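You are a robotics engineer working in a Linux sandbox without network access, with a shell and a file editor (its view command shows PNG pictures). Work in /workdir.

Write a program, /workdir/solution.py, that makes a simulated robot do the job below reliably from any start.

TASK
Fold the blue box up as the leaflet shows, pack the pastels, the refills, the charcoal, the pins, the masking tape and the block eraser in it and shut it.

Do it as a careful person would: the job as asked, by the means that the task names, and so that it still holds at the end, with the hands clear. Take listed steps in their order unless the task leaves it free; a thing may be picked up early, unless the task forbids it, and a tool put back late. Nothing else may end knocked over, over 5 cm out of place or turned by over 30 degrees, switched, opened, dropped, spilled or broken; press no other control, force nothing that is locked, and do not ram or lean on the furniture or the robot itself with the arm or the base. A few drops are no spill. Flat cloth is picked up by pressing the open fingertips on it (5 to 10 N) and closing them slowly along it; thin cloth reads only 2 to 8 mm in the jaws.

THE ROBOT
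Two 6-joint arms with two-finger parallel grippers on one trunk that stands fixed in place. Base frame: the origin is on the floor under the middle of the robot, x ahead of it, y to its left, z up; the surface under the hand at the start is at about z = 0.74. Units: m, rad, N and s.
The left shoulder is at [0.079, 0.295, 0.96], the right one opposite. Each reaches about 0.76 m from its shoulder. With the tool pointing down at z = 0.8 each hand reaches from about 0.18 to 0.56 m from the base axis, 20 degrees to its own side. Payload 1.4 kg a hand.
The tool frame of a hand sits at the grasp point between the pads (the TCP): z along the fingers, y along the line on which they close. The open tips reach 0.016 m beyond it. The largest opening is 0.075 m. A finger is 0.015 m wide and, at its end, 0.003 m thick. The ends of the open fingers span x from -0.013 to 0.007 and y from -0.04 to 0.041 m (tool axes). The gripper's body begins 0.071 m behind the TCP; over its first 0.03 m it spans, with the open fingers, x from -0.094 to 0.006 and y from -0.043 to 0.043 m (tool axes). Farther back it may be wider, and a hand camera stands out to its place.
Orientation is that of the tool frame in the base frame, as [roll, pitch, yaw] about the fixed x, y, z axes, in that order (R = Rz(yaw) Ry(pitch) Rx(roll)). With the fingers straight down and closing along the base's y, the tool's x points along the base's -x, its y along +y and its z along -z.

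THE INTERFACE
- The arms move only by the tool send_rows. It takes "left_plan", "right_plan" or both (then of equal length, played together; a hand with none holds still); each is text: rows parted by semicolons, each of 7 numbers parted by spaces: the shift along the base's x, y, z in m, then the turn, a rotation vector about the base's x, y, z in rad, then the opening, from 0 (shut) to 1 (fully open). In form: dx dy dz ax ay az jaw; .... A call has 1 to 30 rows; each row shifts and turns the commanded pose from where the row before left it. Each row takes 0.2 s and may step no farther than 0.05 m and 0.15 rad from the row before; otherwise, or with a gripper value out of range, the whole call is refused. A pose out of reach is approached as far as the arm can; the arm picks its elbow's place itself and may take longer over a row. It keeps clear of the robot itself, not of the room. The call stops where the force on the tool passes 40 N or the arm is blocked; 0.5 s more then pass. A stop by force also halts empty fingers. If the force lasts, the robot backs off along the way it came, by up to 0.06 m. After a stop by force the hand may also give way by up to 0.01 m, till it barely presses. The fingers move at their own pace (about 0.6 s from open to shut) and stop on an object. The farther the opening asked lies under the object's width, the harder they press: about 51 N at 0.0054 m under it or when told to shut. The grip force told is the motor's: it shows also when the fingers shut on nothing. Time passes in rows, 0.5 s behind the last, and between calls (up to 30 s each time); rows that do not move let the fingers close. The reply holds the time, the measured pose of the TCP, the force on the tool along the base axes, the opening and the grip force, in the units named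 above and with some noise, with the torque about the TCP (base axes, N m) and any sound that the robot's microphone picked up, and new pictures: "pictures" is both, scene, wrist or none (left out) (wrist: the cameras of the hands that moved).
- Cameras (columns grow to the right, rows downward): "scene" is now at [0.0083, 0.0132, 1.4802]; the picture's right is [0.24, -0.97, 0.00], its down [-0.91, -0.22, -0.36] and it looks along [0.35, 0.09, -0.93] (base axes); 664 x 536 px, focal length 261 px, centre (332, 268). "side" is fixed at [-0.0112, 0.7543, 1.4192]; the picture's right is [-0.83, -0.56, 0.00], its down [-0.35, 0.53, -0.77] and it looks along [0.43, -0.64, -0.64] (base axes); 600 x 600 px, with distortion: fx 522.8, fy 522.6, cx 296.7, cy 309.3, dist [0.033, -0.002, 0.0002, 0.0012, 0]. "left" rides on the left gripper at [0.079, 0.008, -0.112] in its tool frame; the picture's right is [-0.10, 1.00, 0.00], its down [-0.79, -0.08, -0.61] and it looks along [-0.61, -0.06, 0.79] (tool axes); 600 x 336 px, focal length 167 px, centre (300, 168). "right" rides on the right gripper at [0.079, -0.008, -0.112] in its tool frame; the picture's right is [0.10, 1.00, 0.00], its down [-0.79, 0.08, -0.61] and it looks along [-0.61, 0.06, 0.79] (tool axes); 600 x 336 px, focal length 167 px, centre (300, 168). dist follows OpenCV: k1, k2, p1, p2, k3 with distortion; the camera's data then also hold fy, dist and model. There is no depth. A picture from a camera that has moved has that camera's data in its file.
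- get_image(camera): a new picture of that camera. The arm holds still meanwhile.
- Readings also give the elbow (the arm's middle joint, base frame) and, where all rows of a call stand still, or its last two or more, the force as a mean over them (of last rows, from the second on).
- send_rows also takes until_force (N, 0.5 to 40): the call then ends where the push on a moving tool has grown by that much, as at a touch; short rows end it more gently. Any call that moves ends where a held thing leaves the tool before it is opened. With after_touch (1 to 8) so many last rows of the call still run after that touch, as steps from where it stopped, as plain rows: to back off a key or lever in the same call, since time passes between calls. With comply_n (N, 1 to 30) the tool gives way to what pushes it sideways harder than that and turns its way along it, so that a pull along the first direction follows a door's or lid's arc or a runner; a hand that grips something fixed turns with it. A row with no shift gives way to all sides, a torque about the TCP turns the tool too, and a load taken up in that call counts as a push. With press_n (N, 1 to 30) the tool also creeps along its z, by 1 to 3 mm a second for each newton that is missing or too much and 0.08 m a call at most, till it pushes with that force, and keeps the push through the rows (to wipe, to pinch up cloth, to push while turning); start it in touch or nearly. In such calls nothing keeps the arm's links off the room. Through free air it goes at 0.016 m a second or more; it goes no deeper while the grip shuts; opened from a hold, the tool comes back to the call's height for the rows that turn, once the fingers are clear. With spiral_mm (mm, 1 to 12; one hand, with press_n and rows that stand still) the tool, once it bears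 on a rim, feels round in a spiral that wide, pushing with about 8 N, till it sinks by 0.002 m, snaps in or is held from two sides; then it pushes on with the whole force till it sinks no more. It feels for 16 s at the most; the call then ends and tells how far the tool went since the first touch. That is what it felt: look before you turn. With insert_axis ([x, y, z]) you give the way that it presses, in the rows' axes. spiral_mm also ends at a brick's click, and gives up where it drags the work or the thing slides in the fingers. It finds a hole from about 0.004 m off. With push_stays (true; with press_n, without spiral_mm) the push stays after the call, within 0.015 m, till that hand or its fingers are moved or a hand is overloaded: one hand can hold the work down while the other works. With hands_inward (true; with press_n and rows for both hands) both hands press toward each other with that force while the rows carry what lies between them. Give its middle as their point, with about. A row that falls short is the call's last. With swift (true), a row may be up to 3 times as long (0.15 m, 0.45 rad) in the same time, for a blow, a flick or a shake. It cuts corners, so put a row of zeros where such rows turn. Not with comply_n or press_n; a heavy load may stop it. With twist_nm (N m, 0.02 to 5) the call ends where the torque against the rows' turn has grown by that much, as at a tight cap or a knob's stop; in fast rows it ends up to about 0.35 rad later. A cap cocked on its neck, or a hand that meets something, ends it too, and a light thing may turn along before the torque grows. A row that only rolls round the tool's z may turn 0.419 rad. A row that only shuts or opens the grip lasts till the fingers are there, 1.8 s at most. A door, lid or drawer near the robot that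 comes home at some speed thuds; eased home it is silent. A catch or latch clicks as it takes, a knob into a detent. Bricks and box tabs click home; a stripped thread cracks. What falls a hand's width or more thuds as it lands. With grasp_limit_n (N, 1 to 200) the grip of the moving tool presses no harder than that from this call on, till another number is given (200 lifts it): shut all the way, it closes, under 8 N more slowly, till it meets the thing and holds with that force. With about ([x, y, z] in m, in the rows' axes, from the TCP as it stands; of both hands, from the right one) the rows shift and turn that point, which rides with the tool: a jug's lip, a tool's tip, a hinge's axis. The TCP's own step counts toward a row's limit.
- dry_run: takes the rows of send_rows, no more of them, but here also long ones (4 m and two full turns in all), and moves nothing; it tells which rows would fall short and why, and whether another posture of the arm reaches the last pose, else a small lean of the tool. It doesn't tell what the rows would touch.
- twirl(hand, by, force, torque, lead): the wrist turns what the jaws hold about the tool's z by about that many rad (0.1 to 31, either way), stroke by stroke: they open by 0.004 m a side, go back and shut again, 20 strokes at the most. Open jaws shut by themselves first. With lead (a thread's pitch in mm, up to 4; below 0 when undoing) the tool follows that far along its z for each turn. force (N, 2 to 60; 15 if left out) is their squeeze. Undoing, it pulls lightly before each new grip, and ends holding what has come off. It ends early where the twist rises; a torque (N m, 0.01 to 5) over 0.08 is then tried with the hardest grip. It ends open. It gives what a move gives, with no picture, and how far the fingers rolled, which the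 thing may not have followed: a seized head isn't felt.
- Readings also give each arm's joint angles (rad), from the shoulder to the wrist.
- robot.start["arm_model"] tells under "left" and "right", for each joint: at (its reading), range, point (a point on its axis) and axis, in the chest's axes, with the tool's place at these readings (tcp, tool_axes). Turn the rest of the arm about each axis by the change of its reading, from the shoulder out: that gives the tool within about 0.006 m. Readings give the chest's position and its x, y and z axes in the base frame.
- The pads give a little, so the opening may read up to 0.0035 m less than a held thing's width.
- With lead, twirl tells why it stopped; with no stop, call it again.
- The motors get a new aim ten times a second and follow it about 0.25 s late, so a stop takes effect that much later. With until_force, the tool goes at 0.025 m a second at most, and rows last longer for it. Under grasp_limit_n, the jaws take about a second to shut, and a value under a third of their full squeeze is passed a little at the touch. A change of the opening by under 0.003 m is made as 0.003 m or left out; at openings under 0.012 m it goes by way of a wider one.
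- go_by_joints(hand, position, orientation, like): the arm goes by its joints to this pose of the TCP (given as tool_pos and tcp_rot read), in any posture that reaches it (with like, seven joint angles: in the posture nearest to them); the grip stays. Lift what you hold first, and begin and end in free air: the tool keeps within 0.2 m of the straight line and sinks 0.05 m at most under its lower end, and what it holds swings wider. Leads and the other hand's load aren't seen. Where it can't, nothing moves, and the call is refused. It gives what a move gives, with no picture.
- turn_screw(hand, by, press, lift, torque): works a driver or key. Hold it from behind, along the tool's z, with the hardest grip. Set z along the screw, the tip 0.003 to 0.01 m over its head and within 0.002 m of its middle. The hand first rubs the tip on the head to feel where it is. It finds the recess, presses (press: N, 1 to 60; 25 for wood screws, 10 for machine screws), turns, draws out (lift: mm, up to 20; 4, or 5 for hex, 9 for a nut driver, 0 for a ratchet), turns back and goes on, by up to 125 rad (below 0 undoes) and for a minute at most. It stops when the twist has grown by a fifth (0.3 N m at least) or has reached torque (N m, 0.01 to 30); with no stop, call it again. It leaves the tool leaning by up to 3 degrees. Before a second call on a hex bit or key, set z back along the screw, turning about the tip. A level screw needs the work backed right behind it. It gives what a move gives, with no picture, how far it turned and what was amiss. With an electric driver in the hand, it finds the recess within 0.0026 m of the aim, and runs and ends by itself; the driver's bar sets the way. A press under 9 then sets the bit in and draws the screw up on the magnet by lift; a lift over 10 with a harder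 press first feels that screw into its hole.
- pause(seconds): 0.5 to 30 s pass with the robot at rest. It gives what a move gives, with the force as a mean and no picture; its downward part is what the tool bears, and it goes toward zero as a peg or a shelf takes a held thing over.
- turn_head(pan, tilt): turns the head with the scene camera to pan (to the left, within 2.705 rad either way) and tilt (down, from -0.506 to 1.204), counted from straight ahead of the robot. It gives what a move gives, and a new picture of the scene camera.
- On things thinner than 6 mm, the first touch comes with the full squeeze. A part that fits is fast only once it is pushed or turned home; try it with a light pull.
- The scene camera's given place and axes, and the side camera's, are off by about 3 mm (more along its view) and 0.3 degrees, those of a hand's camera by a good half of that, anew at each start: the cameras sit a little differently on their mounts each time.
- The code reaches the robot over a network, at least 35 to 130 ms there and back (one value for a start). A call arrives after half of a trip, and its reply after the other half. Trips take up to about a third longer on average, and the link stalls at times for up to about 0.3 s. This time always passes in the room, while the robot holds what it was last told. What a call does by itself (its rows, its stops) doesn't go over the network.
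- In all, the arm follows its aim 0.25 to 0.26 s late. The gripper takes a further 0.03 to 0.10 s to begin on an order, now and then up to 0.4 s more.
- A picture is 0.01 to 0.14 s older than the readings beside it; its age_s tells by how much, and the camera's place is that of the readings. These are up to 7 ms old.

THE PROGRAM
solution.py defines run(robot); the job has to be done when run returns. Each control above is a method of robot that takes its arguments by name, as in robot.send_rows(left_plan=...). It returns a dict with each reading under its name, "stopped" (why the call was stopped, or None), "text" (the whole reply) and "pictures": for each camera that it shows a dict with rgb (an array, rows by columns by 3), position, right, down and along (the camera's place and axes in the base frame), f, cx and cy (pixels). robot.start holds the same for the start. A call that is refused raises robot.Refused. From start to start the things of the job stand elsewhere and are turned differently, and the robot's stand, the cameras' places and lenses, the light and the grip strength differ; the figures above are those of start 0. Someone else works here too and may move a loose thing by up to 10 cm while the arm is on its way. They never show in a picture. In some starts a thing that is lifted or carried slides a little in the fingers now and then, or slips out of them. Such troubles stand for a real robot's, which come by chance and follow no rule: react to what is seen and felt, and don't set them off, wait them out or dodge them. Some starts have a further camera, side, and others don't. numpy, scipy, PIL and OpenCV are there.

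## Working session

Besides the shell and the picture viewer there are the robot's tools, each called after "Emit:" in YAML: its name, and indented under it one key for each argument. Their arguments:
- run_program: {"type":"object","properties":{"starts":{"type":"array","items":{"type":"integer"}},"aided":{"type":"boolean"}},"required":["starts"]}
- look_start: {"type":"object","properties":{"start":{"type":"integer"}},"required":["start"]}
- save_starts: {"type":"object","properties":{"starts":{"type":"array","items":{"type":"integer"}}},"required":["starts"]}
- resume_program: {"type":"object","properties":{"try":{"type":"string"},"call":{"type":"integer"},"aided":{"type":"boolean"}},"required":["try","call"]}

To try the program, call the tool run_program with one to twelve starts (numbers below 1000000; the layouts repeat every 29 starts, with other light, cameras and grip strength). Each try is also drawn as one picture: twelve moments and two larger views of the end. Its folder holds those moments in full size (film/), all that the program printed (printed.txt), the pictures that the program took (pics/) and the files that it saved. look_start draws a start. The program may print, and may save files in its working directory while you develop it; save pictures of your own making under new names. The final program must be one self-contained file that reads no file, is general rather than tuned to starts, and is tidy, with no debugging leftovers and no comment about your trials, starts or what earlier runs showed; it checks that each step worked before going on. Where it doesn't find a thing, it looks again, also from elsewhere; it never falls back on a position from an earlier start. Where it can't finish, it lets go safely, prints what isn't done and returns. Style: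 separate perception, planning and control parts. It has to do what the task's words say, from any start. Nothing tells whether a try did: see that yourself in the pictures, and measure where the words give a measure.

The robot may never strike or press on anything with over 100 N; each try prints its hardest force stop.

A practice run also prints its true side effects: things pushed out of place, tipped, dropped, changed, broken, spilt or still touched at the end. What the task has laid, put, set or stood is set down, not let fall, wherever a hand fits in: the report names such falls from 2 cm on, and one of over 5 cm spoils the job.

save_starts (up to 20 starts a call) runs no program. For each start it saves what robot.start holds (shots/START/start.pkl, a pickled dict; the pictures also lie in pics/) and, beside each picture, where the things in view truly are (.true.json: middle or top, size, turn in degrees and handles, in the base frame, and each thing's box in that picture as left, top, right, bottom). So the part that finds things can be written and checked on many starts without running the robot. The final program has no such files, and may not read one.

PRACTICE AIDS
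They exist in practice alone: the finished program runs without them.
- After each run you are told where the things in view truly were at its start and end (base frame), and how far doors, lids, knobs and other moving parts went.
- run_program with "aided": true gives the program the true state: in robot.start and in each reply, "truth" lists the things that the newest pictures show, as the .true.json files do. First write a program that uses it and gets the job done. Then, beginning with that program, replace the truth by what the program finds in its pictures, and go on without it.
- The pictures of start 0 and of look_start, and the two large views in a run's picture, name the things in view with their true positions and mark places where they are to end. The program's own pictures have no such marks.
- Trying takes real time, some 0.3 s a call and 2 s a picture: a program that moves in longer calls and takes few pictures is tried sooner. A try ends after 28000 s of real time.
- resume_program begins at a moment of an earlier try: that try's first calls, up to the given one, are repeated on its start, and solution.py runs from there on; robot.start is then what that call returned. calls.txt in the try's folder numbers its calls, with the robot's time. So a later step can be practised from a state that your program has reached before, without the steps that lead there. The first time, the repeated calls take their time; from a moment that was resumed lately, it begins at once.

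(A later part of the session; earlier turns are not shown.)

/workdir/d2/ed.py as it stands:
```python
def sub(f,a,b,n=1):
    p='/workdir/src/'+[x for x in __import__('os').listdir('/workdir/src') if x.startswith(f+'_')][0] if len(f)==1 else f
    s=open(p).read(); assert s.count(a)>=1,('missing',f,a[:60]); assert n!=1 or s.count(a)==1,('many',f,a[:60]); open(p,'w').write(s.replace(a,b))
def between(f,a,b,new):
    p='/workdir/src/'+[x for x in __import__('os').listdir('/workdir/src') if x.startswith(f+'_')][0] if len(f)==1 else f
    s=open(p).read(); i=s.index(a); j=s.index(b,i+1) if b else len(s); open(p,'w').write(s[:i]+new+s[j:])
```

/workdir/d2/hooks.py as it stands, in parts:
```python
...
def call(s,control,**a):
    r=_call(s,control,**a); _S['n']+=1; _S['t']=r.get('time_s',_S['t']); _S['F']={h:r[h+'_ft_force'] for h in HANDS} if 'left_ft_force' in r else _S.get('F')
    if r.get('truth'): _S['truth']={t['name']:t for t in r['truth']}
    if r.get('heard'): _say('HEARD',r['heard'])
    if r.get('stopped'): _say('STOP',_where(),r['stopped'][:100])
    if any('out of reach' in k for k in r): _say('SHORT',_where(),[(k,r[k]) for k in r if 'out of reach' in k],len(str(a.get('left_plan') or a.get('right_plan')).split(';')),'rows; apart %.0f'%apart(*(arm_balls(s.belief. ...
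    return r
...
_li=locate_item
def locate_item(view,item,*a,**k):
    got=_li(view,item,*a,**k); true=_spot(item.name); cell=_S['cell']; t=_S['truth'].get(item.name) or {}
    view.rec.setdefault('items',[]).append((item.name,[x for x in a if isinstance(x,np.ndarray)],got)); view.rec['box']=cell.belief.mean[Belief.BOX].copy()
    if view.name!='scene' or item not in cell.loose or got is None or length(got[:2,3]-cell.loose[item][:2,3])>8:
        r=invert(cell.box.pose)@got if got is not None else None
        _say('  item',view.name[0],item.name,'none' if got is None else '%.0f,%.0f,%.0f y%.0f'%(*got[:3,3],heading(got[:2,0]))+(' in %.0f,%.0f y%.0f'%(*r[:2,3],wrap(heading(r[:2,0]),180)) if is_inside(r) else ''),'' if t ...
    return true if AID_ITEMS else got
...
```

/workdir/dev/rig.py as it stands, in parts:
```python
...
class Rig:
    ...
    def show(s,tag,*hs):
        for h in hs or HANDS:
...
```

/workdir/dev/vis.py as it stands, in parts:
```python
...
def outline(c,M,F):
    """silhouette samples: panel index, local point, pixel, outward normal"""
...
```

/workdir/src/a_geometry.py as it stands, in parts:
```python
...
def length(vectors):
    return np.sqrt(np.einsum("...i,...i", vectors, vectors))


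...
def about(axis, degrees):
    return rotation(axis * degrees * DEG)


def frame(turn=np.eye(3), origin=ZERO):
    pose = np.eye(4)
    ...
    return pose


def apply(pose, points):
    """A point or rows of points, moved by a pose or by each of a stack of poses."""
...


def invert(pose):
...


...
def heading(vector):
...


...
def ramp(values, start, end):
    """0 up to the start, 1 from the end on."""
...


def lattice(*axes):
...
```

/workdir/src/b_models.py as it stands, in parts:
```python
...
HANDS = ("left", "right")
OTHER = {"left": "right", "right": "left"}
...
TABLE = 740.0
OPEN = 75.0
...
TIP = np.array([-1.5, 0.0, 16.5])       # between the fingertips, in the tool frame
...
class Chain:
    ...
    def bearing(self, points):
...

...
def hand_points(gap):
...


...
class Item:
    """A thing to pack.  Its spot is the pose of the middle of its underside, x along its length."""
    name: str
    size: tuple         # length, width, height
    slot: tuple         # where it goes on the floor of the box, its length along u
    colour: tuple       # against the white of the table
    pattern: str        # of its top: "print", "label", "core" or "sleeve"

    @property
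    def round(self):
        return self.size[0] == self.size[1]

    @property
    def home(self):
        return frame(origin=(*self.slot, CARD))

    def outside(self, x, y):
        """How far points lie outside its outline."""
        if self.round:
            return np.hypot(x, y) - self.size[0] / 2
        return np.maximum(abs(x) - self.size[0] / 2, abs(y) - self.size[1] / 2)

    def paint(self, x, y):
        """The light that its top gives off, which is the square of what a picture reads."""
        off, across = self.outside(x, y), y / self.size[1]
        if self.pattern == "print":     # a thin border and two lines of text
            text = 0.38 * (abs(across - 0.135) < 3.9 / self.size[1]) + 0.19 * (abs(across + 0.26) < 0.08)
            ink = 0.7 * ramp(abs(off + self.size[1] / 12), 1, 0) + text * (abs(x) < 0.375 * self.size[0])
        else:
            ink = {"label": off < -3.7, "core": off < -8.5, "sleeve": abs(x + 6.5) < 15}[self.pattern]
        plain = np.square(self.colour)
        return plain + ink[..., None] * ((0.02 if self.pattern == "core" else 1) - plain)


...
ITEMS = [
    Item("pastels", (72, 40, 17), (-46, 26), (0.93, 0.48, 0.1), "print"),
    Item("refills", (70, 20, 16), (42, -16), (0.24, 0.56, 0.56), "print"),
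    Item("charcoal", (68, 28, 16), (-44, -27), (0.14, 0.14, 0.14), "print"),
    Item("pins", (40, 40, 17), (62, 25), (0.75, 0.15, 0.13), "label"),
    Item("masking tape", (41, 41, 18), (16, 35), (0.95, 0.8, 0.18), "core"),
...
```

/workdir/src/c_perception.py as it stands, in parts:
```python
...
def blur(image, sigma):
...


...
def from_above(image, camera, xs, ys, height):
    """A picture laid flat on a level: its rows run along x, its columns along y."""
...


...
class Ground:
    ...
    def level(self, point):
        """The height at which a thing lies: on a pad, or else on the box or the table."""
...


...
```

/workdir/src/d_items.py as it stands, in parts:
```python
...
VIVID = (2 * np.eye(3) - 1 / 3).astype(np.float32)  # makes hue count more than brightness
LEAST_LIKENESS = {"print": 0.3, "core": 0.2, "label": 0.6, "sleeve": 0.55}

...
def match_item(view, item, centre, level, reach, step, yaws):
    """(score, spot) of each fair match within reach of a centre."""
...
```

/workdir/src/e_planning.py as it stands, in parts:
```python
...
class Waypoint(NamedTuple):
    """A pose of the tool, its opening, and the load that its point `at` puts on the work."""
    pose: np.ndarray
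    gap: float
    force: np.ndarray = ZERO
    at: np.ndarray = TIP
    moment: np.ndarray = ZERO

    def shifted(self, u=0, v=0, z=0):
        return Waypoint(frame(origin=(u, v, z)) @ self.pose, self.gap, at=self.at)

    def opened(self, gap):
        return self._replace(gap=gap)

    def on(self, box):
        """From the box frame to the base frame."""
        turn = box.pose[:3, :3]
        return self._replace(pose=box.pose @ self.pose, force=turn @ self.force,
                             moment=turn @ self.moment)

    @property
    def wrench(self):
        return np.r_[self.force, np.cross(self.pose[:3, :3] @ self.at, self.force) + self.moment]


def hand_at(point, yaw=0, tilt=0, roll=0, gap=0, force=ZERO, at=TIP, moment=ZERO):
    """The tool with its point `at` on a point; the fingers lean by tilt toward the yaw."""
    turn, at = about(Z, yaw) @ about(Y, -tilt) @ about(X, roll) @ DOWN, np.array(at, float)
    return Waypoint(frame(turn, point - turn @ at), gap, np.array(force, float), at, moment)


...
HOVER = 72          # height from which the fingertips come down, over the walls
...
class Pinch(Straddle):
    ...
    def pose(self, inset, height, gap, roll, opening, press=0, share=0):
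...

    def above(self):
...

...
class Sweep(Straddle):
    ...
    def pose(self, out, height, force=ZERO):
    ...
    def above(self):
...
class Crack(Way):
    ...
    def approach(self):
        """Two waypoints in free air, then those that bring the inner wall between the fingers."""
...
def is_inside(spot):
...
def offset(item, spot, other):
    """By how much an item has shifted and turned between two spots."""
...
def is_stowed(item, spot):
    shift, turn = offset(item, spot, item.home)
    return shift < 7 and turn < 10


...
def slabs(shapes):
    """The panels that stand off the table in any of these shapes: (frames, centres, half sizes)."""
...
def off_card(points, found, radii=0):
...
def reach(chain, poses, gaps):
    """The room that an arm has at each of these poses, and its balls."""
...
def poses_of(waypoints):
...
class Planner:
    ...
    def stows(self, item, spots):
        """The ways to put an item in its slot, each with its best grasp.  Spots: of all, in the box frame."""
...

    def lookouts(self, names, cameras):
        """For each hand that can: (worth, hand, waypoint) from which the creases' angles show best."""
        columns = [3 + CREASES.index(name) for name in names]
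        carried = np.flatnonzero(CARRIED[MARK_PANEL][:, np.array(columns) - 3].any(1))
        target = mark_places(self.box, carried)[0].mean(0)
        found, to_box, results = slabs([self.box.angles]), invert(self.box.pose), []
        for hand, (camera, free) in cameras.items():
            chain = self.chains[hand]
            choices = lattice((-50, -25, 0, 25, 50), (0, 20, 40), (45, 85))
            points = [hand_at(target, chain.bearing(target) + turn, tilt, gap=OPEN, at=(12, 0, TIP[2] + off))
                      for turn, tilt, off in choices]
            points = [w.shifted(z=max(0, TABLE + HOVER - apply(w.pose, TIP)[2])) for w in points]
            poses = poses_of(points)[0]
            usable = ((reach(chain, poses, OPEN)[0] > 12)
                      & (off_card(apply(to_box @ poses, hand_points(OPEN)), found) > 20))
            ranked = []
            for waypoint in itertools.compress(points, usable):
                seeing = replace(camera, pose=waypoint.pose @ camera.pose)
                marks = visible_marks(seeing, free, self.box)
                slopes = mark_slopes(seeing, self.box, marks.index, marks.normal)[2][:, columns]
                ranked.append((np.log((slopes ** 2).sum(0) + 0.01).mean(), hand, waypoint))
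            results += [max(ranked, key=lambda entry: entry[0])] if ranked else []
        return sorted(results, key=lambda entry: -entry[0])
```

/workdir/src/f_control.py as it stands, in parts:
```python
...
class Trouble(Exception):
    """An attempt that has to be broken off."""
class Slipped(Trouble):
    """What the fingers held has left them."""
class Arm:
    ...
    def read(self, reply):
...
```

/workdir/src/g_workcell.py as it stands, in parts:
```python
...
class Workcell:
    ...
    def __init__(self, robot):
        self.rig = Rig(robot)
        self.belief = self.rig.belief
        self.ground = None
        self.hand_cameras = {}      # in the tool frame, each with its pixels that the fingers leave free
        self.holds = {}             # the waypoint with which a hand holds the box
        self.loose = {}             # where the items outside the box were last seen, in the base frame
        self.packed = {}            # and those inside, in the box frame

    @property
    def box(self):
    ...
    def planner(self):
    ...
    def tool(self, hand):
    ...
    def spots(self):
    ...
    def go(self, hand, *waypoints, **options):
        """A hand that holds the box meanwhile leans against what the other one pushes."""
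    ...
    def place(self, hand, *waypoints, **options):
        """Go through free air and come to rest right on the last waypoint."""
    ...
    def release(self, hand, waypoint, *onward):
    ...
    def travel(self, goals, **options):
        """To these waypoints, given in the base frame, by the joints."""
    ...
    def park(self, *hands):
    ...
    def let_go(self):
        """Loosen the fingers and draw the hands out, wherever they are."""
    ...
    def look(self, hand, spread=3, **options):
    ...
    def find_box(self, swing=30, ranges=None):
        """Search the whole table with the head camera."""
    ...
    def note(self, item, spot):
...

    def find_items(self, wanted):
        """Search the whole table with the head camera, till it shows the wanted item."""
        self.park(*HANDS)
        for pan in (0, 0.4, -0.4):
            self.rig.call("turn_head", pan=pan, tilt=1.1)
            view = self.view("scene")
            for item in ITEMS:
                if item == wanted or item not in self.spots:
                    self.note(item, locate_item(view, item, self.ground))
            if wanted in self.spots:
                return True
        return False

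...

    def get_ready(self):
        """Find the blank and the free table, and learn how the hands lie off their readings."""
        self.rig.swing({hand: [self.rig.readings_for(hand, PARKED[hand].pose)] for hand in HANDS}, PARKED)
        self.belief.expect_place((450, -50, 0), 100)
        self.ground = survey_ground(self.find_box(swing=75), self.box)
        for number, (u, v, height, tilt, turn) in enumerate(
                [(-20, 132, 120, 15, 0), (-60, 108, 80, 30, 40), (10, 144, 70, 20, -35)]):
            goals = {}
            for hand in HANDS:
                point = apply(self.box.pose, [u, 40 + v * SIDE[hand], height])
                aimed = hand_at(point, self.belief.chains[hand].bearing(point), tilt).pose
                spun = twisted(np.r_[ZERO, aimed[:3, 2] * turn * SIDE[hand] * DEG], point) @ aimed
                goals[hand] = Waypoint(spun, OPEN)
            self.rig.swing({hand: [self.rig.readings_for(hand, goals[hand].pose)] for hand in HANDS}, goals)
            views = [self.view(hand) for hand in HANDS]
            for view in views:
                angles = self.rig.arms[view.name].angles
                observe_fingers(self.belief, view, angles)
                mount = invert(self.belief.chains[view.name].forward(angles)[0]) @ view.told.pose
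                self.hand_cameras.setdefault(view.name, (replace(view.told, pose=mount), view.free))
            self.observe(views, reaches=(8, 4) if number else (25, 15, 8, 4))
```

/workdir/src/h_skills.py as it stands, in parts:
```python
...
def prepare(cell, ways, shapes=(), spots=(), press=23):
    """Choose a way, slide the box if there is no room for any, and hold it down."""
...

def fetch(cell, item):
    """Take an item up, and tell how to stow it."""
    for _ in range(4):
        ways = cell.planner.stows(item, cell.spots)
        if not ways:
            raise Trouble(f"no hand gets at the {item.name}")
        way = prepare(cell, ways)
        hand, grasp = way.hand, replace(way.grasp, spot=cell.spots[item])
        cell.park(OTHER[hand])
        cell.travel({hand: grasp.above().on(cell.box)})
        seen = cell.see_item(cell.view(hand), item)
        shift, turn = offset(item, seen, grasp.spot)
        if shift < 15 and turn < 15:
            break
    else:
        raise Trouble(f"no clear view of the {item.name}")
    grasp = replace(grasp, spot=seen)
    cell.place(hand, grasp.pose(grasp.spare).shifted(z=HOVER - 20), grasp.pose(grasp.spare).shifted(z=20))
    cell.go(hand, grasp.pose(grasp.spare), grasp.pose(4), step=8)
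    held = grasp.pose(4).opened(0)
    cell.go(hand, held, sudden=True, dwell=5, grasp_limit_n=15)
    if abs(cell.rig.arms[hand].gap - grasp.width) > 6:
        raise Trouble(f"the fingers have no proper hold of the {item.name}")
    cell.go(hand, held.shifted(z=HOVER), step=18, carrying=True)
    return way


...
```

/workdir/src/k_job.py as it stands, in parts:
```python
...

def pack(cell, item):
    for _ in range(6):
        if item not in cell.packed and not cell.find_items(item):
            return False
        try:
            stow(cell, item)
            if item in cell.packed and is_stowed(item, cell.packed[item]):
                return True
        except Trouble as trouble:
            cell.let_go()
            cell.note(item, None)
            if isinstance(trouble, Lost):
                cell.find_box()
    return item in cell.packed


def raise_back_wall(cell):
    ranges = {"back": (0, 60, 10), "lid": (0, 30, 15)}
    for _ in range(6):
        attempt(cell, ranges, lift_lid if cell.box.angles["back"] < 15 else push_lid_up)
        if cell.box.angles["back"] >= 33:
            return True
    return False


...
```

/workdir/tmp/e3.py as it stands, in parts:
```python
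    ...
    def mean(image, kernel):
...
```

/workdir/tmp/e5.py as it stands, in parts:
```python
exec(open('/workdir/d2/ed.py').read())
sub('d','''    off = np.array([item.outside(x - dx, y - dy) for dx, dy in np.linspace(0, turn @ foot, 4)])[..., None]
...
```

```bash
cd /workdir && cat > tmp/e1.py <<'E'
exec(open('/workdir/d2/ed.py').read())
sub('b','''    pattern: str        # of its top: "print", "label", "core" or "sleeve"
''','''    pattern: str        # of its top: "print", "brand", "label", "core", "sleeve" or "plain"
''')
sub('b','''    def outside(self, x, y):
        """How far points lie outside its outline."""''','''    @property
    def overturned(self):
        """As it may come to lie after a fall."""
        long, wide, high = self.size
        on_side = replace(self, size=(long, high, wide), pattern=self.pattern.replace("print", "brand"))
        return [on_side] * (not self.round) + [replace(self, pattern="plain")] * (self.pattern in ("print", "label"))

    def outside(self, x, y):
        """How far points lie outside its outline."""''')
sub('b','''        else:
            ink = {"label": off < -3.7, "core": off < -8.5, "sleeve": abs(x + 6.5) < 15}[self.pattern]''','''        else:
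            ink = {"brand": 0.35 * (abs(across) < 0.22) * (abs(x) < 0.35 * self.size[0]), "label": off < -3.7,
                   "core": off < -8.5, "sleeve": abs(x + 6.5) < 15, "plain": 0 * off}[self.pattern]''')
sub('d','''LEAST_LIKENESS = {"print": 0.3, "core": 0.2, "label": 0.6, "sleeve": 0.55}''','''LEAST_LIKENESS = {"print": 0.3, "brand": 0.3, "core": 0.2, "label": 0.55, "sleeve": 0.55, "plain": 0.5}''')
between('d','def locate_item',None,'''def locate_item(view, item, ground, near=None, credible=lambda spot: True):
    """The spot of an item, anywhere on the table or near an expected one; None if it doesn't show."""
    def worth(match):
        return match[0] * (1 if near is None else 1 + 0.4 * ramp(length(match[1][:2, 3] - near[:2, 3]), 40, 15))

    centres = lattice((340, 620), range(-560, 561, 280)) if near is None else [near[:2, 3]]
    for lying in [item] + item.overturned:
        rough = [match for centre in centres
                 for match in match_item(view, lying, centre, TABLE + 4, 141, 3, range(0, 360, 12))
                 if credible(match[1])]
        fine = [match for _, spot in sorted(rough, key=worth)[-4:]
                for match in match_item(view, lying, spot[:2, 3], ground.level(spot[:2, 3]), 9, 1,
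                                        heading(spot[:2, 0]) + lattice((0, 180), range(-8, 9, 2)).sum(1))]
        view.fits = fine
        if fine and max(map(worth, fine)) > LEAST_LIKENESS[lying.pattern]:
            spot = max(fine, key=worth)[1]
            return spot if near is None or spot[:3, 0] @ near[:3, 0] > 0 else spot @ frame(about(Z, 180))
    return None


def has_changed(view, earlier, spot):
    """Whether a place looks different in two pictures."""
    xs, ys = spot[:2, 3, None] + np.arange(-12, 13, 2)
    now, then = (blur(from_above(v.colour, v.camera, xs, ys, spot[2, 3] + 10), 1.5) for v in (view, earlier))
    return length(now - then).mean() > 0.09
''')
sub('g','''        self.packed = {}            # and those inside, in the box frame
''','''        self.packed = {}            # and those inside, in the box frame
        self.first_sight = {}       # of each item: the picture, and its spot there
''')
between('g','    def find_items','    def get_ready','''    def is_credible(self, view, item, spot):
        """A look-alike that lay there all along is not the item."""
        earlier, first = self.first_sight.get(item, (view, spot))
        return length(spot[:2, 3] - first[:2, 3]) < 20 or has_changed(view, earlier, spot)

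    def find_items(self, wanted):
        """Search the table with the head camera and the box with the hands', till the wanted item shows."""
        self.park(*HANDS)
        for pan in (0, 0.4, -0.4):
            self.rig.call("turn_head", pan=pan, tilt=1.1)
            view = self.view("scene")
            for item in ITEMS:
                if item == wanted or item not in self.spots:
                    spot = locate_item(view, item, self.ground, credible=partial(self.is_credible, view, item))
                    self.note(item, spot)
                    if spot is not None:
                        self.first_sight.setdefault(item, (view, spot))
            if wanted in self.spots:
                return True
        return self.look_inside([wanted]) == []

    def look_inside(self, items):
        """Note how these items lie in the box, and tell which don't show there."""
        for hand, waypoint in self.planner.overlooks():
            if items:
                self.park(OTHER[hand])
                self.travel({hand: waypoint})
                view = self.look(hand)
                items = [item for item in items if not self.see_item(view, item, self.packed.get(item, item.home))]
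        return items

    def see_item(self, view, item, expected):
        """Whether an item shows where it is expected, or else in the box; its spot is noted."""
        near, to_box = self.box.pose @ expected, invert(self.box.pose)
        spot = locate_item(view, item, self.ground, near,
                           lambda spot: length(spot[:2, 3] - near[:2, 3]) < 25 or is_inside(to_box @ spot))
        if spot is not None:
            self.note(item, spot)
        return spot is not None

''')
sub('e','''    def lookouts(self, names, cameras):''','''    def overlooks(self):
        """For each hand that can: (hand, waypoint) from which the floor of the box shows."""
        found, results = slabs([self.box.angles]), []
        for hand, chain in self.chains.items():
            target = apply(self.box.pose, (HOVER + 25) * Z)
            points = [hand_at(target, chain.bearing(target), tilt, gap=OPEN) for tilt in (0, 15, 30)]
            poses = poses_of(points)[0]
            usable = ((reach(chain, poses, OPEN)[0] > 10)
                      & (off_card(apply(invert(self.box.pose) @ poses, hand_points(OPEN)), found) > 15))
            results += [(hand, waypoint) for waypoint in itertools.compress(points, usable)][:1]
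        return results

    def lookouts(self, names, cameras):''')
sub('e','''    return shift < 7 and turn < 10
''','''    return shift < 7 and turn < 10 and abs(spot[0, 3]) + item.size[0] / 2 < 87
''')
between('h','def fetch',None,'''def come_over(cell, item):
    """Bring a hand right over an item.  Returns the way to stow it, with the grasp where the item lies."""
    for _ in range(3):
        ways = cell.planner.stows(item, cell.spots)
        if not ways:
            raise Trouble(f"no hand gets at the {item.name}")
        way, planned = prepare(cell, ways), cell.spots[item]
        cell.park(OTHER[way.hand])
        cell.travel({way.hand: replace(way.grasp, spot=planned).above().on(cell.box)})
        if not cell.see_item(cell.view(way.hand), item, planned):
            break
        if max(offset(item, cell.spots[item], planned)) < 15:
            return replace(way, grasp=replace(way.grasp, spot=cell.spots[item]))
    raise Trouble(f"no sign of the {item.name}")


def fetch(cell, item, grasp):
    """Take an item up.  Returns the gap of the fingers on it."""
    hand, around = grasp.hand, grasp.pose(grasp.spare)
    cell.place(hand, around.shifted(z=HOVER - 20), around.shifted(z=20))
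    near = cell.box.pose @ grasp.spot
    seen = locate_item(cell.view(hand), item, cell.ground, near)
    if seen is not None and length(seen[:2, 3] - near[:2, 3]) > grasp.spare / 2 + 2:
        raise Trouble(f"the {item.name} is no longer between the fingers")
    cell.go(hand, around, step=8, dwell=1)
    if apply(cell.tool(hand), TIP)[2] > apply(around.pose, TIP)[2] + 5:
        raise Trouble("a finger has landed on something")
    cell.go(hand, grasp.pose(4), dwell=1)
    cell.go(hand, grasp.pose(4).opened(0), sudden=True, dwell=5, grasp_limit_n=15)
    gap = cell.rig.arms[hand].gap
    if not item.size[2] - 5 < gap < grasp.width + 6:
        raise Trouble(f"the fingers have no proper hold of the {item.name}")
    cell.go(hand, grasp.pose(4).opened(0).shifted(z=HOVER), step=18, carrying=True)
    return gap


def set_down(cell, hand, waypoint, gap):
    """Lower what the fingers hold at this gap, and let go of it."""
    held = waypoint.opened(0)
    cell.place(hand, held.shifted(z=HOVER - 15), held.shifted(z=24), step=18, carrying=True)
    if cell.rig.arms[hand].gap < gap - 6:
        raise Slipped("the fingers are empty")
    cell.go(hand, held, step=6, dwell=2)
    cell.release(hand, waypoint)
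    cell.go(hand, waypoint.shifted(z=25), waypoint.shifted(z=HOVER - 12), waypoint.shifted(z=HOVER).opened(OPEN),
            step=18, dwell=2)


def stow(cell, item):
    way = come_over(cell, item)
    hand, source = way.hand, way.grasp.pose(7).on(cell.box)
    gap = fetch(cell, item, way.grasp)
    try:
        cell.approach(hand, way.pose(HOVER).opened(0), carrying=True)
    except Lost:
        cell.travel({hand: source.shifted(z=HOVER).opened(0)}, carrying=True)
        set_down(cell, hand, source.within(cell.box), gap)
        raise
    set_down(cell, hand, way.pose(), gap)
    if not cell.see_item(cell.look(hand), item, item.home):
        raise Trouble(f"no sign of the {item.name}")
''')
between('k','def pack(cell','def raise_back_wall','''def pack(cell, item):
    for _ in range(8):
        try:
            if item not in cell.packed and not cell.find_items(item):
                continue
            if item not in cell.packed or not is_stowed(item, cell.packed[item]):
                stow(cell, item)
            if item in cell.packed and is_stowed(item, cell.packed[item]):
                return True
        except Trouble as trouble:
            cell.let_go()
            cell.note(item, None)
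            if isinstance(trouble, Lost):
                cell.find_box()
    return item in cell.packed


''')
E
python3 tmp/e1.py; sed -n 1,30p src/a_geometry.py; sed -n '1,/^class Drag/p' src/e_planning.py
```

```text
"""Fold the blue mailer box, pack six things in it and shut it.

The file has these parts: geometry, models, perception, planning, control, skills, job.
Lengths are in mm, forces in N and angles in degrees; only joint angles and rotation
vectors are in rad.

The box frame lies under the middle of the floor panel: u runs across the blank, away
from the robot, v along it toward the lid, z up.  "Near" and "far" are as the robot sees
them.  The angle of a crease is 0 where the card lies flat.
"""
import itertools
import re
from copy import copy
from dataclasses import dataclass, replace
from typing import NamedTuple

import cv2
import numpy as np

# ======================================================================================
# Geometry
# ======================================================================================

DEG = np.pi / 180
X, Y, Z = np.eye(3)
ZERO = np.zeros(3)


def length(vectors):
    return np.sqrt(np.einsum("...i,...i", vectors, vectors))
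# ======================================================================================
# Planning
# ======================================================================================

class Waypoint(NamedTuple):
    """A pose of the tool, its opening, and the load that its point `at` puts on the work."""
    pose: np.ndarray
    gap: float
    force: np.ndarray = ZERO
    at: np.ndarray = TIP
    moment: np.ndarray = ZERO

    def shifted(self, u=0, v=0, z=0):
        return Waypoint(frame(origin=(u, v, z)) @ self.pose, self.gap, at=self.at)

    def opened(self, gap):
        return self._replace(gap=gap)

    def on(self, box):
        """From the box frame to the base frame."""
        turn = box.pose[:3, :3]
        return self._replace(pose=box.pose @ self.pose, force=turn @ self.force,
                             moment=turn @ self.moment)

    @property
    def wrench(self):
        return np.r_[self.force, np.cross(self.pose[:3, :3] @ self.at, self.force) + self.moment]


def hand_at(point, yaw=0, tilt=0, roll=0, gap=0, force=ZERO, at=TIP, moment=ZERO):
    """The tool with its point `at` on a point; the fingers lean by tilt toward the yaw."""
    turn, at = about(Z, yaw) @ about(Y, -tilt) @ about(X, roll) @ DOWN, np.array(at, float)
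    return Waypoint(frame(turn, point - turn @ at), gap, np.array(force, float), at, moment)


PARKED = {hand: Waypoint(frame(DOWN, (250, 450 * SIDE[hand], 1000)), OPEN) for hand in HANDS}
HOVER = 72          # height from which the fingertips come down, over the walls


# ---- the ways to do each fold, in the box frame --------------------------------------

@dataclass
class Way:
    """One way to do a step.  Its cost is in mm of clearance that it is worth giving up."""
    hand: str
    cost: float

    def keys(self):
        """Waypoints that stand for the whole motion."""
        raise NotImplementedError

    def partner_keys(self):
        """What the other hand does meanwhile, key by key."""
        return []

    def footing(self):
        """Points that need the table under them."""
        return np.empty((0, 3))

    def brinks(self):
        """Points that may be over the table or beyond it, but not right at its edge."""
        return np.empty((0, 3))


@dataclass
class Straddle(Way):
    """The fingers stand on either side of a panel; sense tells which one is outside."""
    name: str
    angle: float
    offset: float
    sense: int

    def __post_init__(self):
        self.panel = PANELS[self.name]
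        self.origin = np.r_[self.panel.hinge, 0] + self.offset * self.panel.axis
        self.yaw = self.panel.outward - 90 * self.sense
        self.span = self.panel.depth * cos(self.angle)


@dataclass
class Pinch(Straddle):
    """Lifts a flat panel: one finger presses inside its crease, the other takes up its edge."""
    roll: float
    INSET, PRESS, LEVEL = 7, 20, -3.2

    def pose(self, inset, height, gap, roll, opening, press=0, share=0):
        back = 3 * (roll > 0)
        point = self.origin - (inset + back * cos(roll)) * self.panel.across + height * Z
        inner = np.array([0, -self.sense * (gap / 2 + back), TIP[2]])
        waypoint = hand_at(point, self.yaw, 0, self.sense * roll, opening, -press * Z, inner)
        return waypoint._replace(at=inner + self.sense * gap * share * Y)

    def above(self):
        return self.pose(10, HOVER, OPEN, 0, OPEN)

    def lowered(self, height, press=0):
        gap = self.INSET + self.span + 9
        return self.pose(self.INSET, height, gap, self.LEVEL, gap, press, 0.45)

    def shut(self):
        return self.pose(self.INSET - 1, CARD, self.INSET + self.span - 1, self.LEVEL, 0,
                         self.PRESS, 0.45)

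    def inset(self, tool, gap):
        return (self.origin - apply(tool, [0, -self.sense * gap / 2, TIP[2]])) @ self.panel.across

    def rolling(self, inset, gap):
        return [self.pose(inset, CARD, gap, roll, 0, self.PRESS - 3)
                for roll in np.linspace(0, self.roll, 10)]

    def leaving(self, inset, gap):
        return [self.pose(inset, 6, gap + 20, self.roll, OPEN)] * 2 + [
            self.pose(15, 14, OPEN, 0, OPEN), self.above()]

    def keys(self):
        return [self.above(), self.lowered(CARD), self.leaving(self.INSET, self.span + 7)[0]]

    def footing(self):
        return np.array([self.origin - 4 * self.panel.across])

    def brinks(self):
        return np.array([self.origin + (self.span + 3) * self.panel.across])


@dataclass
class Sweep(Straddle):
    """Bends a lifted panel over, to a peak from which it springs back to upright."""
    tilt: float
    peak: float
    GAP = 45

    def pose(self, out, height, force=ZERO):
        at = [TIP_CORNER[0] * (self.tilt > 0), self.sense * self.GAP / 2, TIP[2]]
        return hand_at(self.origin + out * self.panel.across + height * Z, self.yaw, self.tilt, 0,
                       self.GAP, force, at)

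    def at_angle(self, angle, effort=1):
        depth, across = self.panel.depth, self.panel.across
        moment = effort * crease_moment(self.name, angle, self.angle)
        if angle <= 90:
            lap = np.interp(angle, [40, 70], [min(11, depth * sin(self.angle) + 0.5), 11])
            push = max(5 * effort, moment / depth / max(sin(angle), 0.6))
            return self.pose(depth * cos(angle) + CARD / 2 * sin(angle),
                             CARD / 2 + depth * sin(angle) - lap, -push * across)
        radius = depth - 11
        if self.name in SIDES:      # far over, the ears' feet bear on the flat walls
            moment += effort * np.interp(angle, [130, 145], [0, 150])
        return self.pose(radius * cos(angle) + CARD / 2 * sin(angle),
                         CARD / 2 * (1 - cos(angle)) + radius * sin(angle),
                         moment / radius * (cos(angle) * Z - sin(angle) * across))

    def beside(self, off, up):
        return self.at_angle(self.angle).shifted(*(off * self.panel.across + up * Z))

    def above(self):
        return self.pose(self.span + 14, HOVER)

    def bending(self):
        first = np.arange(self.angle + 6, 50, 6)
        return [self.at_angle(a) for a in np.r_[first, np.linspace(max(52, self.angle), self.peak, 10)]]

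    def leaving(self):
        return [self.at_angle(angle, max(0, (angle - 90) / (self.peak - 89)))
                for angle in np.arange(self.peak, 89, -22)] + [self.pose(20, HOVER)]

    def keys(self):
        return [self.above(), self.beside(14, 0), self.at_angle(90), self.at_angle(self.peak)]


@dataclass
class EarTurn(Way):
    """Takes an ear of an upright side wall from above and turns it in; first is the hand's turn."""
    name: str
    angle: float
    wall: float
    first: float
    peak: float
    GAP, HEIGHT = 50, 28

    def pose(self, turn, gap, height=HEIGHT, place=None):
        hinge = PANELS[self.name].hinge
        side, end = np.sign(hinge)
        way = direction(end * (90 + side * (turn if place is None else place)))
        point = np.array([side * PANELS["far"].hinge[0], hinge[1]]) + (42 if side > 0 else 37) * way
        return hand_at(np.r_[point, height], end * (90 + side * turn) + 180 * (side > 0), gap=gap)

    def around(self, height=HEIGHT):
        lean = 30 * cos(self.wall) * np.sign(PANELS[self.name].hinge[0])
        return self.pose(self.first, self.GAP, height, self.angle).shifted(u=lean)

    def turning(self, start, end):
        return [self.pose(turn, 0) for turn in np.linspace(start, end, int(abs(end - start) / 6) + 2)[1:]]

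    def keys(self):
        return [self.around(HOVER), self.around(), self.pose(90, 22, HOVER)] + [
            self.pose(turn, 0) for turn in np.linspace(self.first, self.peak, 6)]


STRIP_FOOT = np.array([PANELS["front"].hinge[1], CARD / 2])


def is_raised(strip):
    return strip[0] > 12 or sum(strip) > 55


def strip_point(angles, beyond):
    """(v, z) on the middle plane of the front strip, beyond the inner wall's crease or before it."""
    front, top, inner = (direction(180 - total) for total in np.cumsum(angles))
    return (STRIP_FOOT + PANELS["front"].depth * front
            + (PANELS["top"].depth + min(beyond, 0)) * top + max(beyond, 0) * inner)


@dataclass
class Crack(Way):
    """Takes up the front strip and bends its two close creases, one after the other.

    Card goes on bending where it has once given way.  So the jaws hold the inner crease
    straight, with their tips at the upper one, while that one is bent.
    """
    angles: tuple
    tilt: float
    OFFSET, WEDGE, LOOSE, HELD = -15, 43, 25, 16
    UPRIGHT, LEANING, FLATTENED = (82, 0, 0), (58, 35, 0), (76, 0, 12)

    def pose(self, point, slope, gap=0, moment=0, force=(0, 0)):
        """The tip of the outer finger on a point."""
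        at = [TIP_CORNER[0] if self.tilt else TIP[0], (CARD - max(gap, CARD)) / 2, TIP[2]]
        turn = about(X, 90 - slope) @ about(Y, -self.tilt) @ DOWN
        return Waypoint(frame(turn, np.r_[self.OFFSET, point] - turn @ at), gap, np.r_[0, force],
                        np.array(at), -moment * X)

    def along(self, angles, beyond, gap=0, moment=None):
        """With a moment in the crease that is bent, and that of the front wall's own crease."""
        spring = np.clip(6 * (angles[0] - 42), -150, 220)
        push = 0 if moment is None else (spring - moment) / (48 + max(beyond, 0))
        return self.pose(strip_point(angles, beyond), sum(angles), gap, moment or 0,
                         push * direction(90 - angles[0]))

    def bending(self, start, end, beyond, moment):
        count = int(abs(np.subtract(end, start)).max() / 10) + 2
        return [self.along(angles, beyond, 0, moment) for angles in np.linspace(start, end, count)[1:]]

    @property
    def taken(self):
        """The strip's angles when it is first gripped."""
        return (20, 20, 50) if is_raised(self.angles) else (58, 3, 26)

    def approach(self):
        """Two waypoints in free air, then those that bring the inner wall between the fingers."""
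        edge = strip_point(self.angles, PANELS["inner"].depth)
        if is_raised(self.angles):
            outside = min(edge[0], strip_point(self.angles, 0)[0]) - 15
            return [self.pose((outside, z), 90, OPEN) for z in (edge[1] + 30, edge[1] + 10, 42)] + [
                self.along(self.taken, self.HELD, 20, -100)]
        under = min(16, (edge[1] - 5.5) / sin(self.WEDGE))
        tip = edge + under * direction(-self.WEDGE)
        return [self.pose(tip + shift, self.WEDGE, self.LOOSE) for shift in ((-25, 50), (-14, 1), (-2, 0))] + [
            self.along(angles, beyond, self.LOOSE, -120) for angles, beyond in (
                ((8, 5, 32), 41 - under), ((30, 6, 28), 25), ((55, 5, 25), 20), ((66, 3, 24), 16))] + [
            self.along(self.taken, self.HELD, 14, -60)]

    def regripping(self):
        """The outer finger goes round the kink, and sets the front wall up from below."""
        return [self.pose(point, slope, gap) for point, slope, gap in (
            ((-125, 58), 75, 42), ((-141, 46), 65, 48), ((-138, 11), 52, 48), ((-115, 10), 50, 48))] + [
            self.along((front, 0, 0), -12, gap, moment)
            for front, gap, moment in ((50, 40, 0), (65, 28, -40), (82, 17, -60))]

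    @staticmethod
    def beyond(tool):
        """How far the fingertips are beyond the inner crease of the straight strip."""
        return length(apply(tool, TIP)[1:] - STRIP_FOOT) - PANELS["front"].depth - PANELS["top"].depth

    @staticmethod
    def bend(tool):
        """By how much the strip is bent between its foot and the fingers."""
        return heading(apply(tool, TIP)[1:] - STRIP_FOOT) - heading(-tool[1:3, 2])

    def keys(self):
        return self.approach() + self.regripping()[2::2] + [
            self.along((16, 8, 104), self.HELD), self.along((16, 112, 0), -6),
            self.along((76, 48, 0), -6), self.along((60, 55, 0), 55, 37)]


@dataclass
class Tuck(Way):
    """Rolls the front wall up and its inner wall over, and presses the tabs into the floor."""
    tilt: float
    OFFSET, ROLL = -8, 57

    def pose(self, point, gap, roll, force=(0, 0)):
        """The leading finger on a point."""
        return hand_at(np.r_[self.OFFSET, point], 0, self.tilt, roll, gap, np.r_[0, force], [0, gap / 2, TIP[2]])

    def behind(self, point, push=0):
        """The trailing finger on a point."""
        return self.pose(point + OPEN * direction(self.ROLL), OPEN, self.ROLL, (push, 0))

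    def over(self, total):
        """The leading finger on the inner wall, the three creases adding up to a total."""
        push, press = (np.interp(total, [158, 180, 205, 230], values) for values in ([5, 4, 3, 1], [0, -3, -4, -4]))
        point = (-69, 52) + 33 * direction(180 - total) + CARD / 2 * direction(270 - total)
        span = point - (-77, 32)
        roll = np.clip(heading(span), 0, self.ROLL)
        return self.pose(point, span[0] / cos(roll), roll, (push, press))

    def clamp(self, height, press=0):
        return self.pose((-66, height), 9.5, -1, (0, -press)).opened(0)

    def start(self):
        return self.behind((-140, 14))

    def raising(self):
        return [self.behind(point, push) for point, push in (
            ((-114, 13), 0), ((-99, 23), 2), ((-88, 31), 4), ((-77, 34), 5))]

    def rolling(self):
        return [self.over(total) for total in np.linspace(130, 230, 6)] + [
            self.pose((-51, 16), 25, -1), self.pose((-56, 13), 19.5, -1)]

    def keys(self):
        return [self.start().shifted(0, -10, 50), self.start(), *self.raising(), *self.rolling()[::2],
                self.clamp(86)]


@dataclass
class WallPress(Way):
    """Presses on the top of the front wall with the shut fingers."""
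    offset: float
    tilt: float

    def pose(self, height=50, press=0):
        return hand_at([self.offset, -69.5, height], 0, self.tilt, 0, 0, -press * Z)

    def keys(self):
        return [self.pose(HOVER + 20), self.pose()]


@dataclass
class WallGrip(Way):
    """Takes an upright wall from above."""
    name: str
    offset: float
    sense: int
    tilt: float

    def pose(self, height=27, gap=0):
        panel = PANELS[self.name]
        middle = np.r_[panel.hinge, height] + self.offset * panel.axis
        middle -= 3.3 * (self.name == "front") * panel.across
        return hand_at(middle, panel.outward - 90 * self.sense, self.tilt, gap=gap)

    def keys(self):
        return [self.pose(HOVER, 48), self.pose()]


@dataclass
class Drag(Way):
```

```bash
cd /workdir && sed -n '/^def observe_box/,/^def /p' src/c_perception.py; sed -n '/^class Fit/,/^def /p' src/c_perception.py; sed -n '/^def pinch_up/,/^def come_over/p' src/h_skills.py
```

```text
def observe_box(belief, views, ranges=None, reaches=(14, 7, 3)):
    """Fit the box to the views; creases with a range are searched for.  A good fit is kept."""
    ranges = ranges or {}
    _, mean, cover = belief.prior(views)
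    fit = fit_box(views, mean, cover, mean, reaches, without=ranges)
    if ranges:
        angles = likeliest_angles(views, fit, ranges)
        belief.expect_angles(angles, 8)
        _, mean, cover = belief.prior(views)
        for name, angle in angles.items():
            fit.values[CREASES.index(name) - len(CREASES)] = angle
    fit = fit_box(views, mean, cover, fit.values, (6, 3, 2) if ranges else (2,))
    if fit.support() > 0.55:
        belief.absorb(views, fit)
    return fit


def locate_box(view, box, yaws):
class Fit:
    """The twists of the views' cameras followed by the values of the box, and their support."""
    values: np.ndarray
    cover: np.ndarray = None
    panel: np.ndarray = None        # of each mark that should show: its panel's number
    found: np.ndarray = None        # and whether it was found in its place

    @property
    def box(self):
        return as_box(self.values[-3 - len(CREASES):])

    def support(self, name=None):
        """The share of the edges that were found: of all, or of those a crease carries."""
        chosen = self.found if name is None else self.found[CARRIED[self.panel, CREASES.index(name)]]
        return chosen.sum() / max(len(chosen), 8 if name else 40)

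    @property
    def refuted(self):
        return len(self.found) >= 60 and self.support() < 0.5


def fit_box(views, mean, cover, start, reaches, without=()):
def pinch_up(cell, name):
    way = prepare(cell, pinches(name, max(cell.box.angles[name], 0)))
    hand = way.hand
    cell.approach(hand, way.above())
    cell.place(hand, way.lowered(16), way.lowered(9))
    cell.touch(hand, way.lowered(CARD))
    cell.go(hand, way.lowered(CARD, way.PRESS), step=4)
    gap = cell.shut(hand, way.shut(), 15)
    inset = way.inset(cell.tool(hand), gap)
    cell.go(hand, *way.rolling(inset, gap), turn=0.14)
    cell.go(hand, *way.leaving(inset, gap), sudden=True, grasp_limit_n=200)
    cell.belief.expect_angles({name: 15}, 8)


def sweep_over(cell, name, peak, seconds):
    if name in SIDES:
        spots = lattice((0, -40, 40), (50, -50, 0, 100, -100, 150))
    elif name == "flap":
        spots = lattice((0, -35, 35), (150, 100, 180))
    else:
        spots = lattice((0, -40, 40), (140, 100, 240, 50))
    way = prepare(cell, sweeps(name, cell.box.angles[name], peak),
                  shapes_with(cell, {name: 90}, {name: peak}), spots)
    hand = way.hand
    cell.approach(hand, way.above())
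    cell.place(hand, way.beside(14, 3))
    cell.go(hand, way.beside(8, 0), way.at_angle(way.angle), dwell=1)
    cell.go(hand, *way.bending(), dwell=5 * seconds)
    cell.go(hand, *way.leaving())
    cell.belief.expect_angles({name: 0.57 * peak}, 8)


def turn_ear(cell, name, peak):
    side, end = np.sign(PANELS[name].hinge)
    spots = lattice((0, -50 * side, 50 * side), (40, 100, 150, 200) if end < 0 else (-40, -100, 170, 220))
    way = prepare(cell, ear_turns(name, cell.box.angles, peak),
                  shapes_with(cell, *({name: angle} for angle in (45, 90, 120, peak))), spots, 20)
    hand = way.hand
    cell.approach(hand, way.around(HOVER))
    cell.place(hand, way.around())
    cell.shut(hand, way.pose(way.first, 0), 40)
    cell.go(hand, *way.turning(way.first, peak), dwell=20)
    cell.go(hand, *way.turning(peak, 90))
    cell.release(hand, way.pose(90, 22), way.pose(90, 22, HOVER))
    cell.belief.expect_angles({name: 0.57 * peak}, 8)


FLOOR_SPOTS = lattice((0, -40, 40), (35, 50, 62))


def strip_angles(cell):
    return tuple(cell.box.angles[name] for name in STRIP)


def crack_strip(cell):
    way = prepare(cell, cracks(strip_angles(cell)), shapes_with(cell), FLOOR_SPOTS)
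    hand, approach, over = way.hand, way.approach(), (16, 8, 104)
    cell.approach(hand, approach[0])
    cell.place(hand, approach[1])
    cell.go(hand, *approach[2:], step=12, dwell=1)
    if not 0.7 < cell.shut(hand, way.along(way.taken, way.HELD), 200) < 6:
        raise Trouble("the inner wall is not between the fingers")
    cell.go(hand, *way.bending(way.taken, over, way.HELD, 250), dwell=5)
    cell.go(hand, *way.bending(over, way.FLATTENED, way.HELD + 2, -100))
    cell.go(hand, *way.regripping(), step=14)
    for lap in (-9, -6.5, -4):
        cell.go(hand, way.along(way.UPRIGHT, lap, 12, -60), sudden=True, dwell=2)
        short = way.beyond(cell.tool(hand)) - lap
        if abs(short) > 1:
            cell.go(hand, way.along(way.UPRIGHT, lap - short, 12, -60), dwell=1)
        cell.shut(hand, way.along(way.UPRIGHT, lap, 0, 0), 200)
        cell.go(hand, *way.bending(way.UPRIGHT, way.LEANING, lap, 380), dwell=1)
        if way.bend(cell.tool(hand)) > 20:
            break
        cell.go(hand, *way.bending(way.LEANING, way.UPRIGHT, lap, 0))
    else:
        raise Trouble("the wall top does not bend")
    cell.go(hand, *way.bending(way.LEANING, (45, 75, 0), lap, 300),
            *way.bending((45, 75, 0), (16, 112, 0), lap, 250), dwell=15)
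    cell.go(hand, *way.bending((16, 112, 0), (76, 48, 0), lap, 30))
    cell.release(hand, *(way.along((60, 55, 0), beyond, 25).opened(37) for beyond in (lap, 55)))
    cell.belief.expect_angles(dict(zip(STRIP, (42, 50, 25))), 5)


def tuck_strip(cell):
    shapes = shapes_with(cell, *(dict(zip(STRIP, (90, angle, angle))) for angle in (45, 90)))
    way = prepare(cell, tucks(), shapes, FLOOR_SPOTS, 18)
    hand = way.hand
    cell.approach(hand, way.start().shifted(0, -10, 50))
    cell.place(hand, way.start())
    cell.go(hand, *way.raising(), step=12)
    cell.go(hand, *way.rolling(), step=12, dwell=2)
    if cell.shut(hand, way.clamp(14), 200) > 12.5:
        raise Trouble("the inner wall does not come home")
    for grip in (15, 22):
        if cell.rig.clicks < 2:
            cell.shut(hand, way.clamp(26), 9)
            cell.shut(hand, way.clamp(26, 5), grip)
            cell.go(hand, way.clamp(24, grip + 4), way.clamp(20, grip + 7), step=2, dwell=2)
    cell.release(hand, way.clamp(18).opened(37), way.clamp(86).opened(37))


def press_wall_top(cell, offset):
    way = prepare(cell, wall_presses(offset))
    cell.approach(way.hand, way.pose(HOVER + 20))
    cell.place(way.hand, way.pose(60))
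    cell.go(way.hand, way.pose(49), way.pose(49), way.pose(press=28), step=4)
    cell.go(way.hand, way.pose(), way.pose(HOVER + 20))


def hold_front_wall(cell, way, moment=0):
    cell.approach("right", way.holding(HOVER + 12, 35))
    cell.place("right", way.holding(gap=35))
    if not 4 < cell.shut("right", way.holding(), 200) < 14:
        raise Trouble("the front wall is not between the fingers")
    cell.hold("right", way.holding(force=(0, -8), moment=moment))


def lift_lid(cell):
    way = prepare(cell, lid_ways(LidLift, cell.box.angles, (25, 15, 35)))
    hold_front_wall(cell, way, 500)
    cell.approach("left", way.pose(way.back, 75, 30))
    cell.place("left", way.pose(way.back, gap=30))
    cell.shut("left", way.pose(way.back), 25)
    cell.go("left", *(way.pose(back, lift=1.3) for back in np.linspace(way.back, 50, 8)[1:]), dwell=3)
    cell.go("left", *map(way.pose, (41, 32, 24)))
    cell.release("left", way.pose(24, gap=30), way.pose(24, 65, 30))
    cell.belief.expect_angles({"back": 22, "flap": way.flap - 3}, 8)


def push_lid_up(cell):
    way = prepare(cell, lid_ways(LidPush, cell.box.angles, (25, 15, 35)))
    hold_front_wall(cell, way, 300)
    cell.approach("left", way.keys()[0])
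    cell.place("left", way.pose(way.back, 30))
    cell.go("left", *(way.pose(back, push=1.3) for back in np.linspace(way.back, 94, 10)), dwell=15)
    cell.go("left", *map(way.pose, (80, 65, 50)), way.pose(48, 25), way.keys()[-1])
    cell.belief.expect_angles({"back": 39}, 8)


def close_lid(cell):
    way = prepare(cell, lid_ways(LidClose, cell.box.angles, (0, 10)))
    hold_front_wall(cell, way)
    cell.approach("left", way.start())
    cell.place("left", way.spanning(way.back, way.lid, out=12))
    cell.holds.clear()
    cell.go_both(way.raising(), step=15)
    cell.go_both(way.handing_over(), dwell=1)
    cell.go_both(way.lowering(), step=10, dwell=1)
    cell.place("right", *way.withdrawing())
    cell.belief.expect_angles({"back": 88, "lid": way.AJAR, "flap": way.flap}, 4)
    cell.look("right", 6)
    way = replace(way, flap=cell.box.angles["flap"])
    cell.go_both([way.ready()], dwell=1)
    for hand in HANDS:
        cell.rig.settle(hand)
    cell.go_both(way.tucking(), step=8, dwell=1)
    cell.go_both(way.pressing(), step=10, dwell=1)
    cell.go_both([(way.spanning(90, 90).shifted(0, 15, 30).opened(OPEN), way.pointing((-110, 90)))])
    cell.belief.expect_angles({"back": 89, "lid": 91, "flap": 88}, 5)



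def come_over(cell, item):
```

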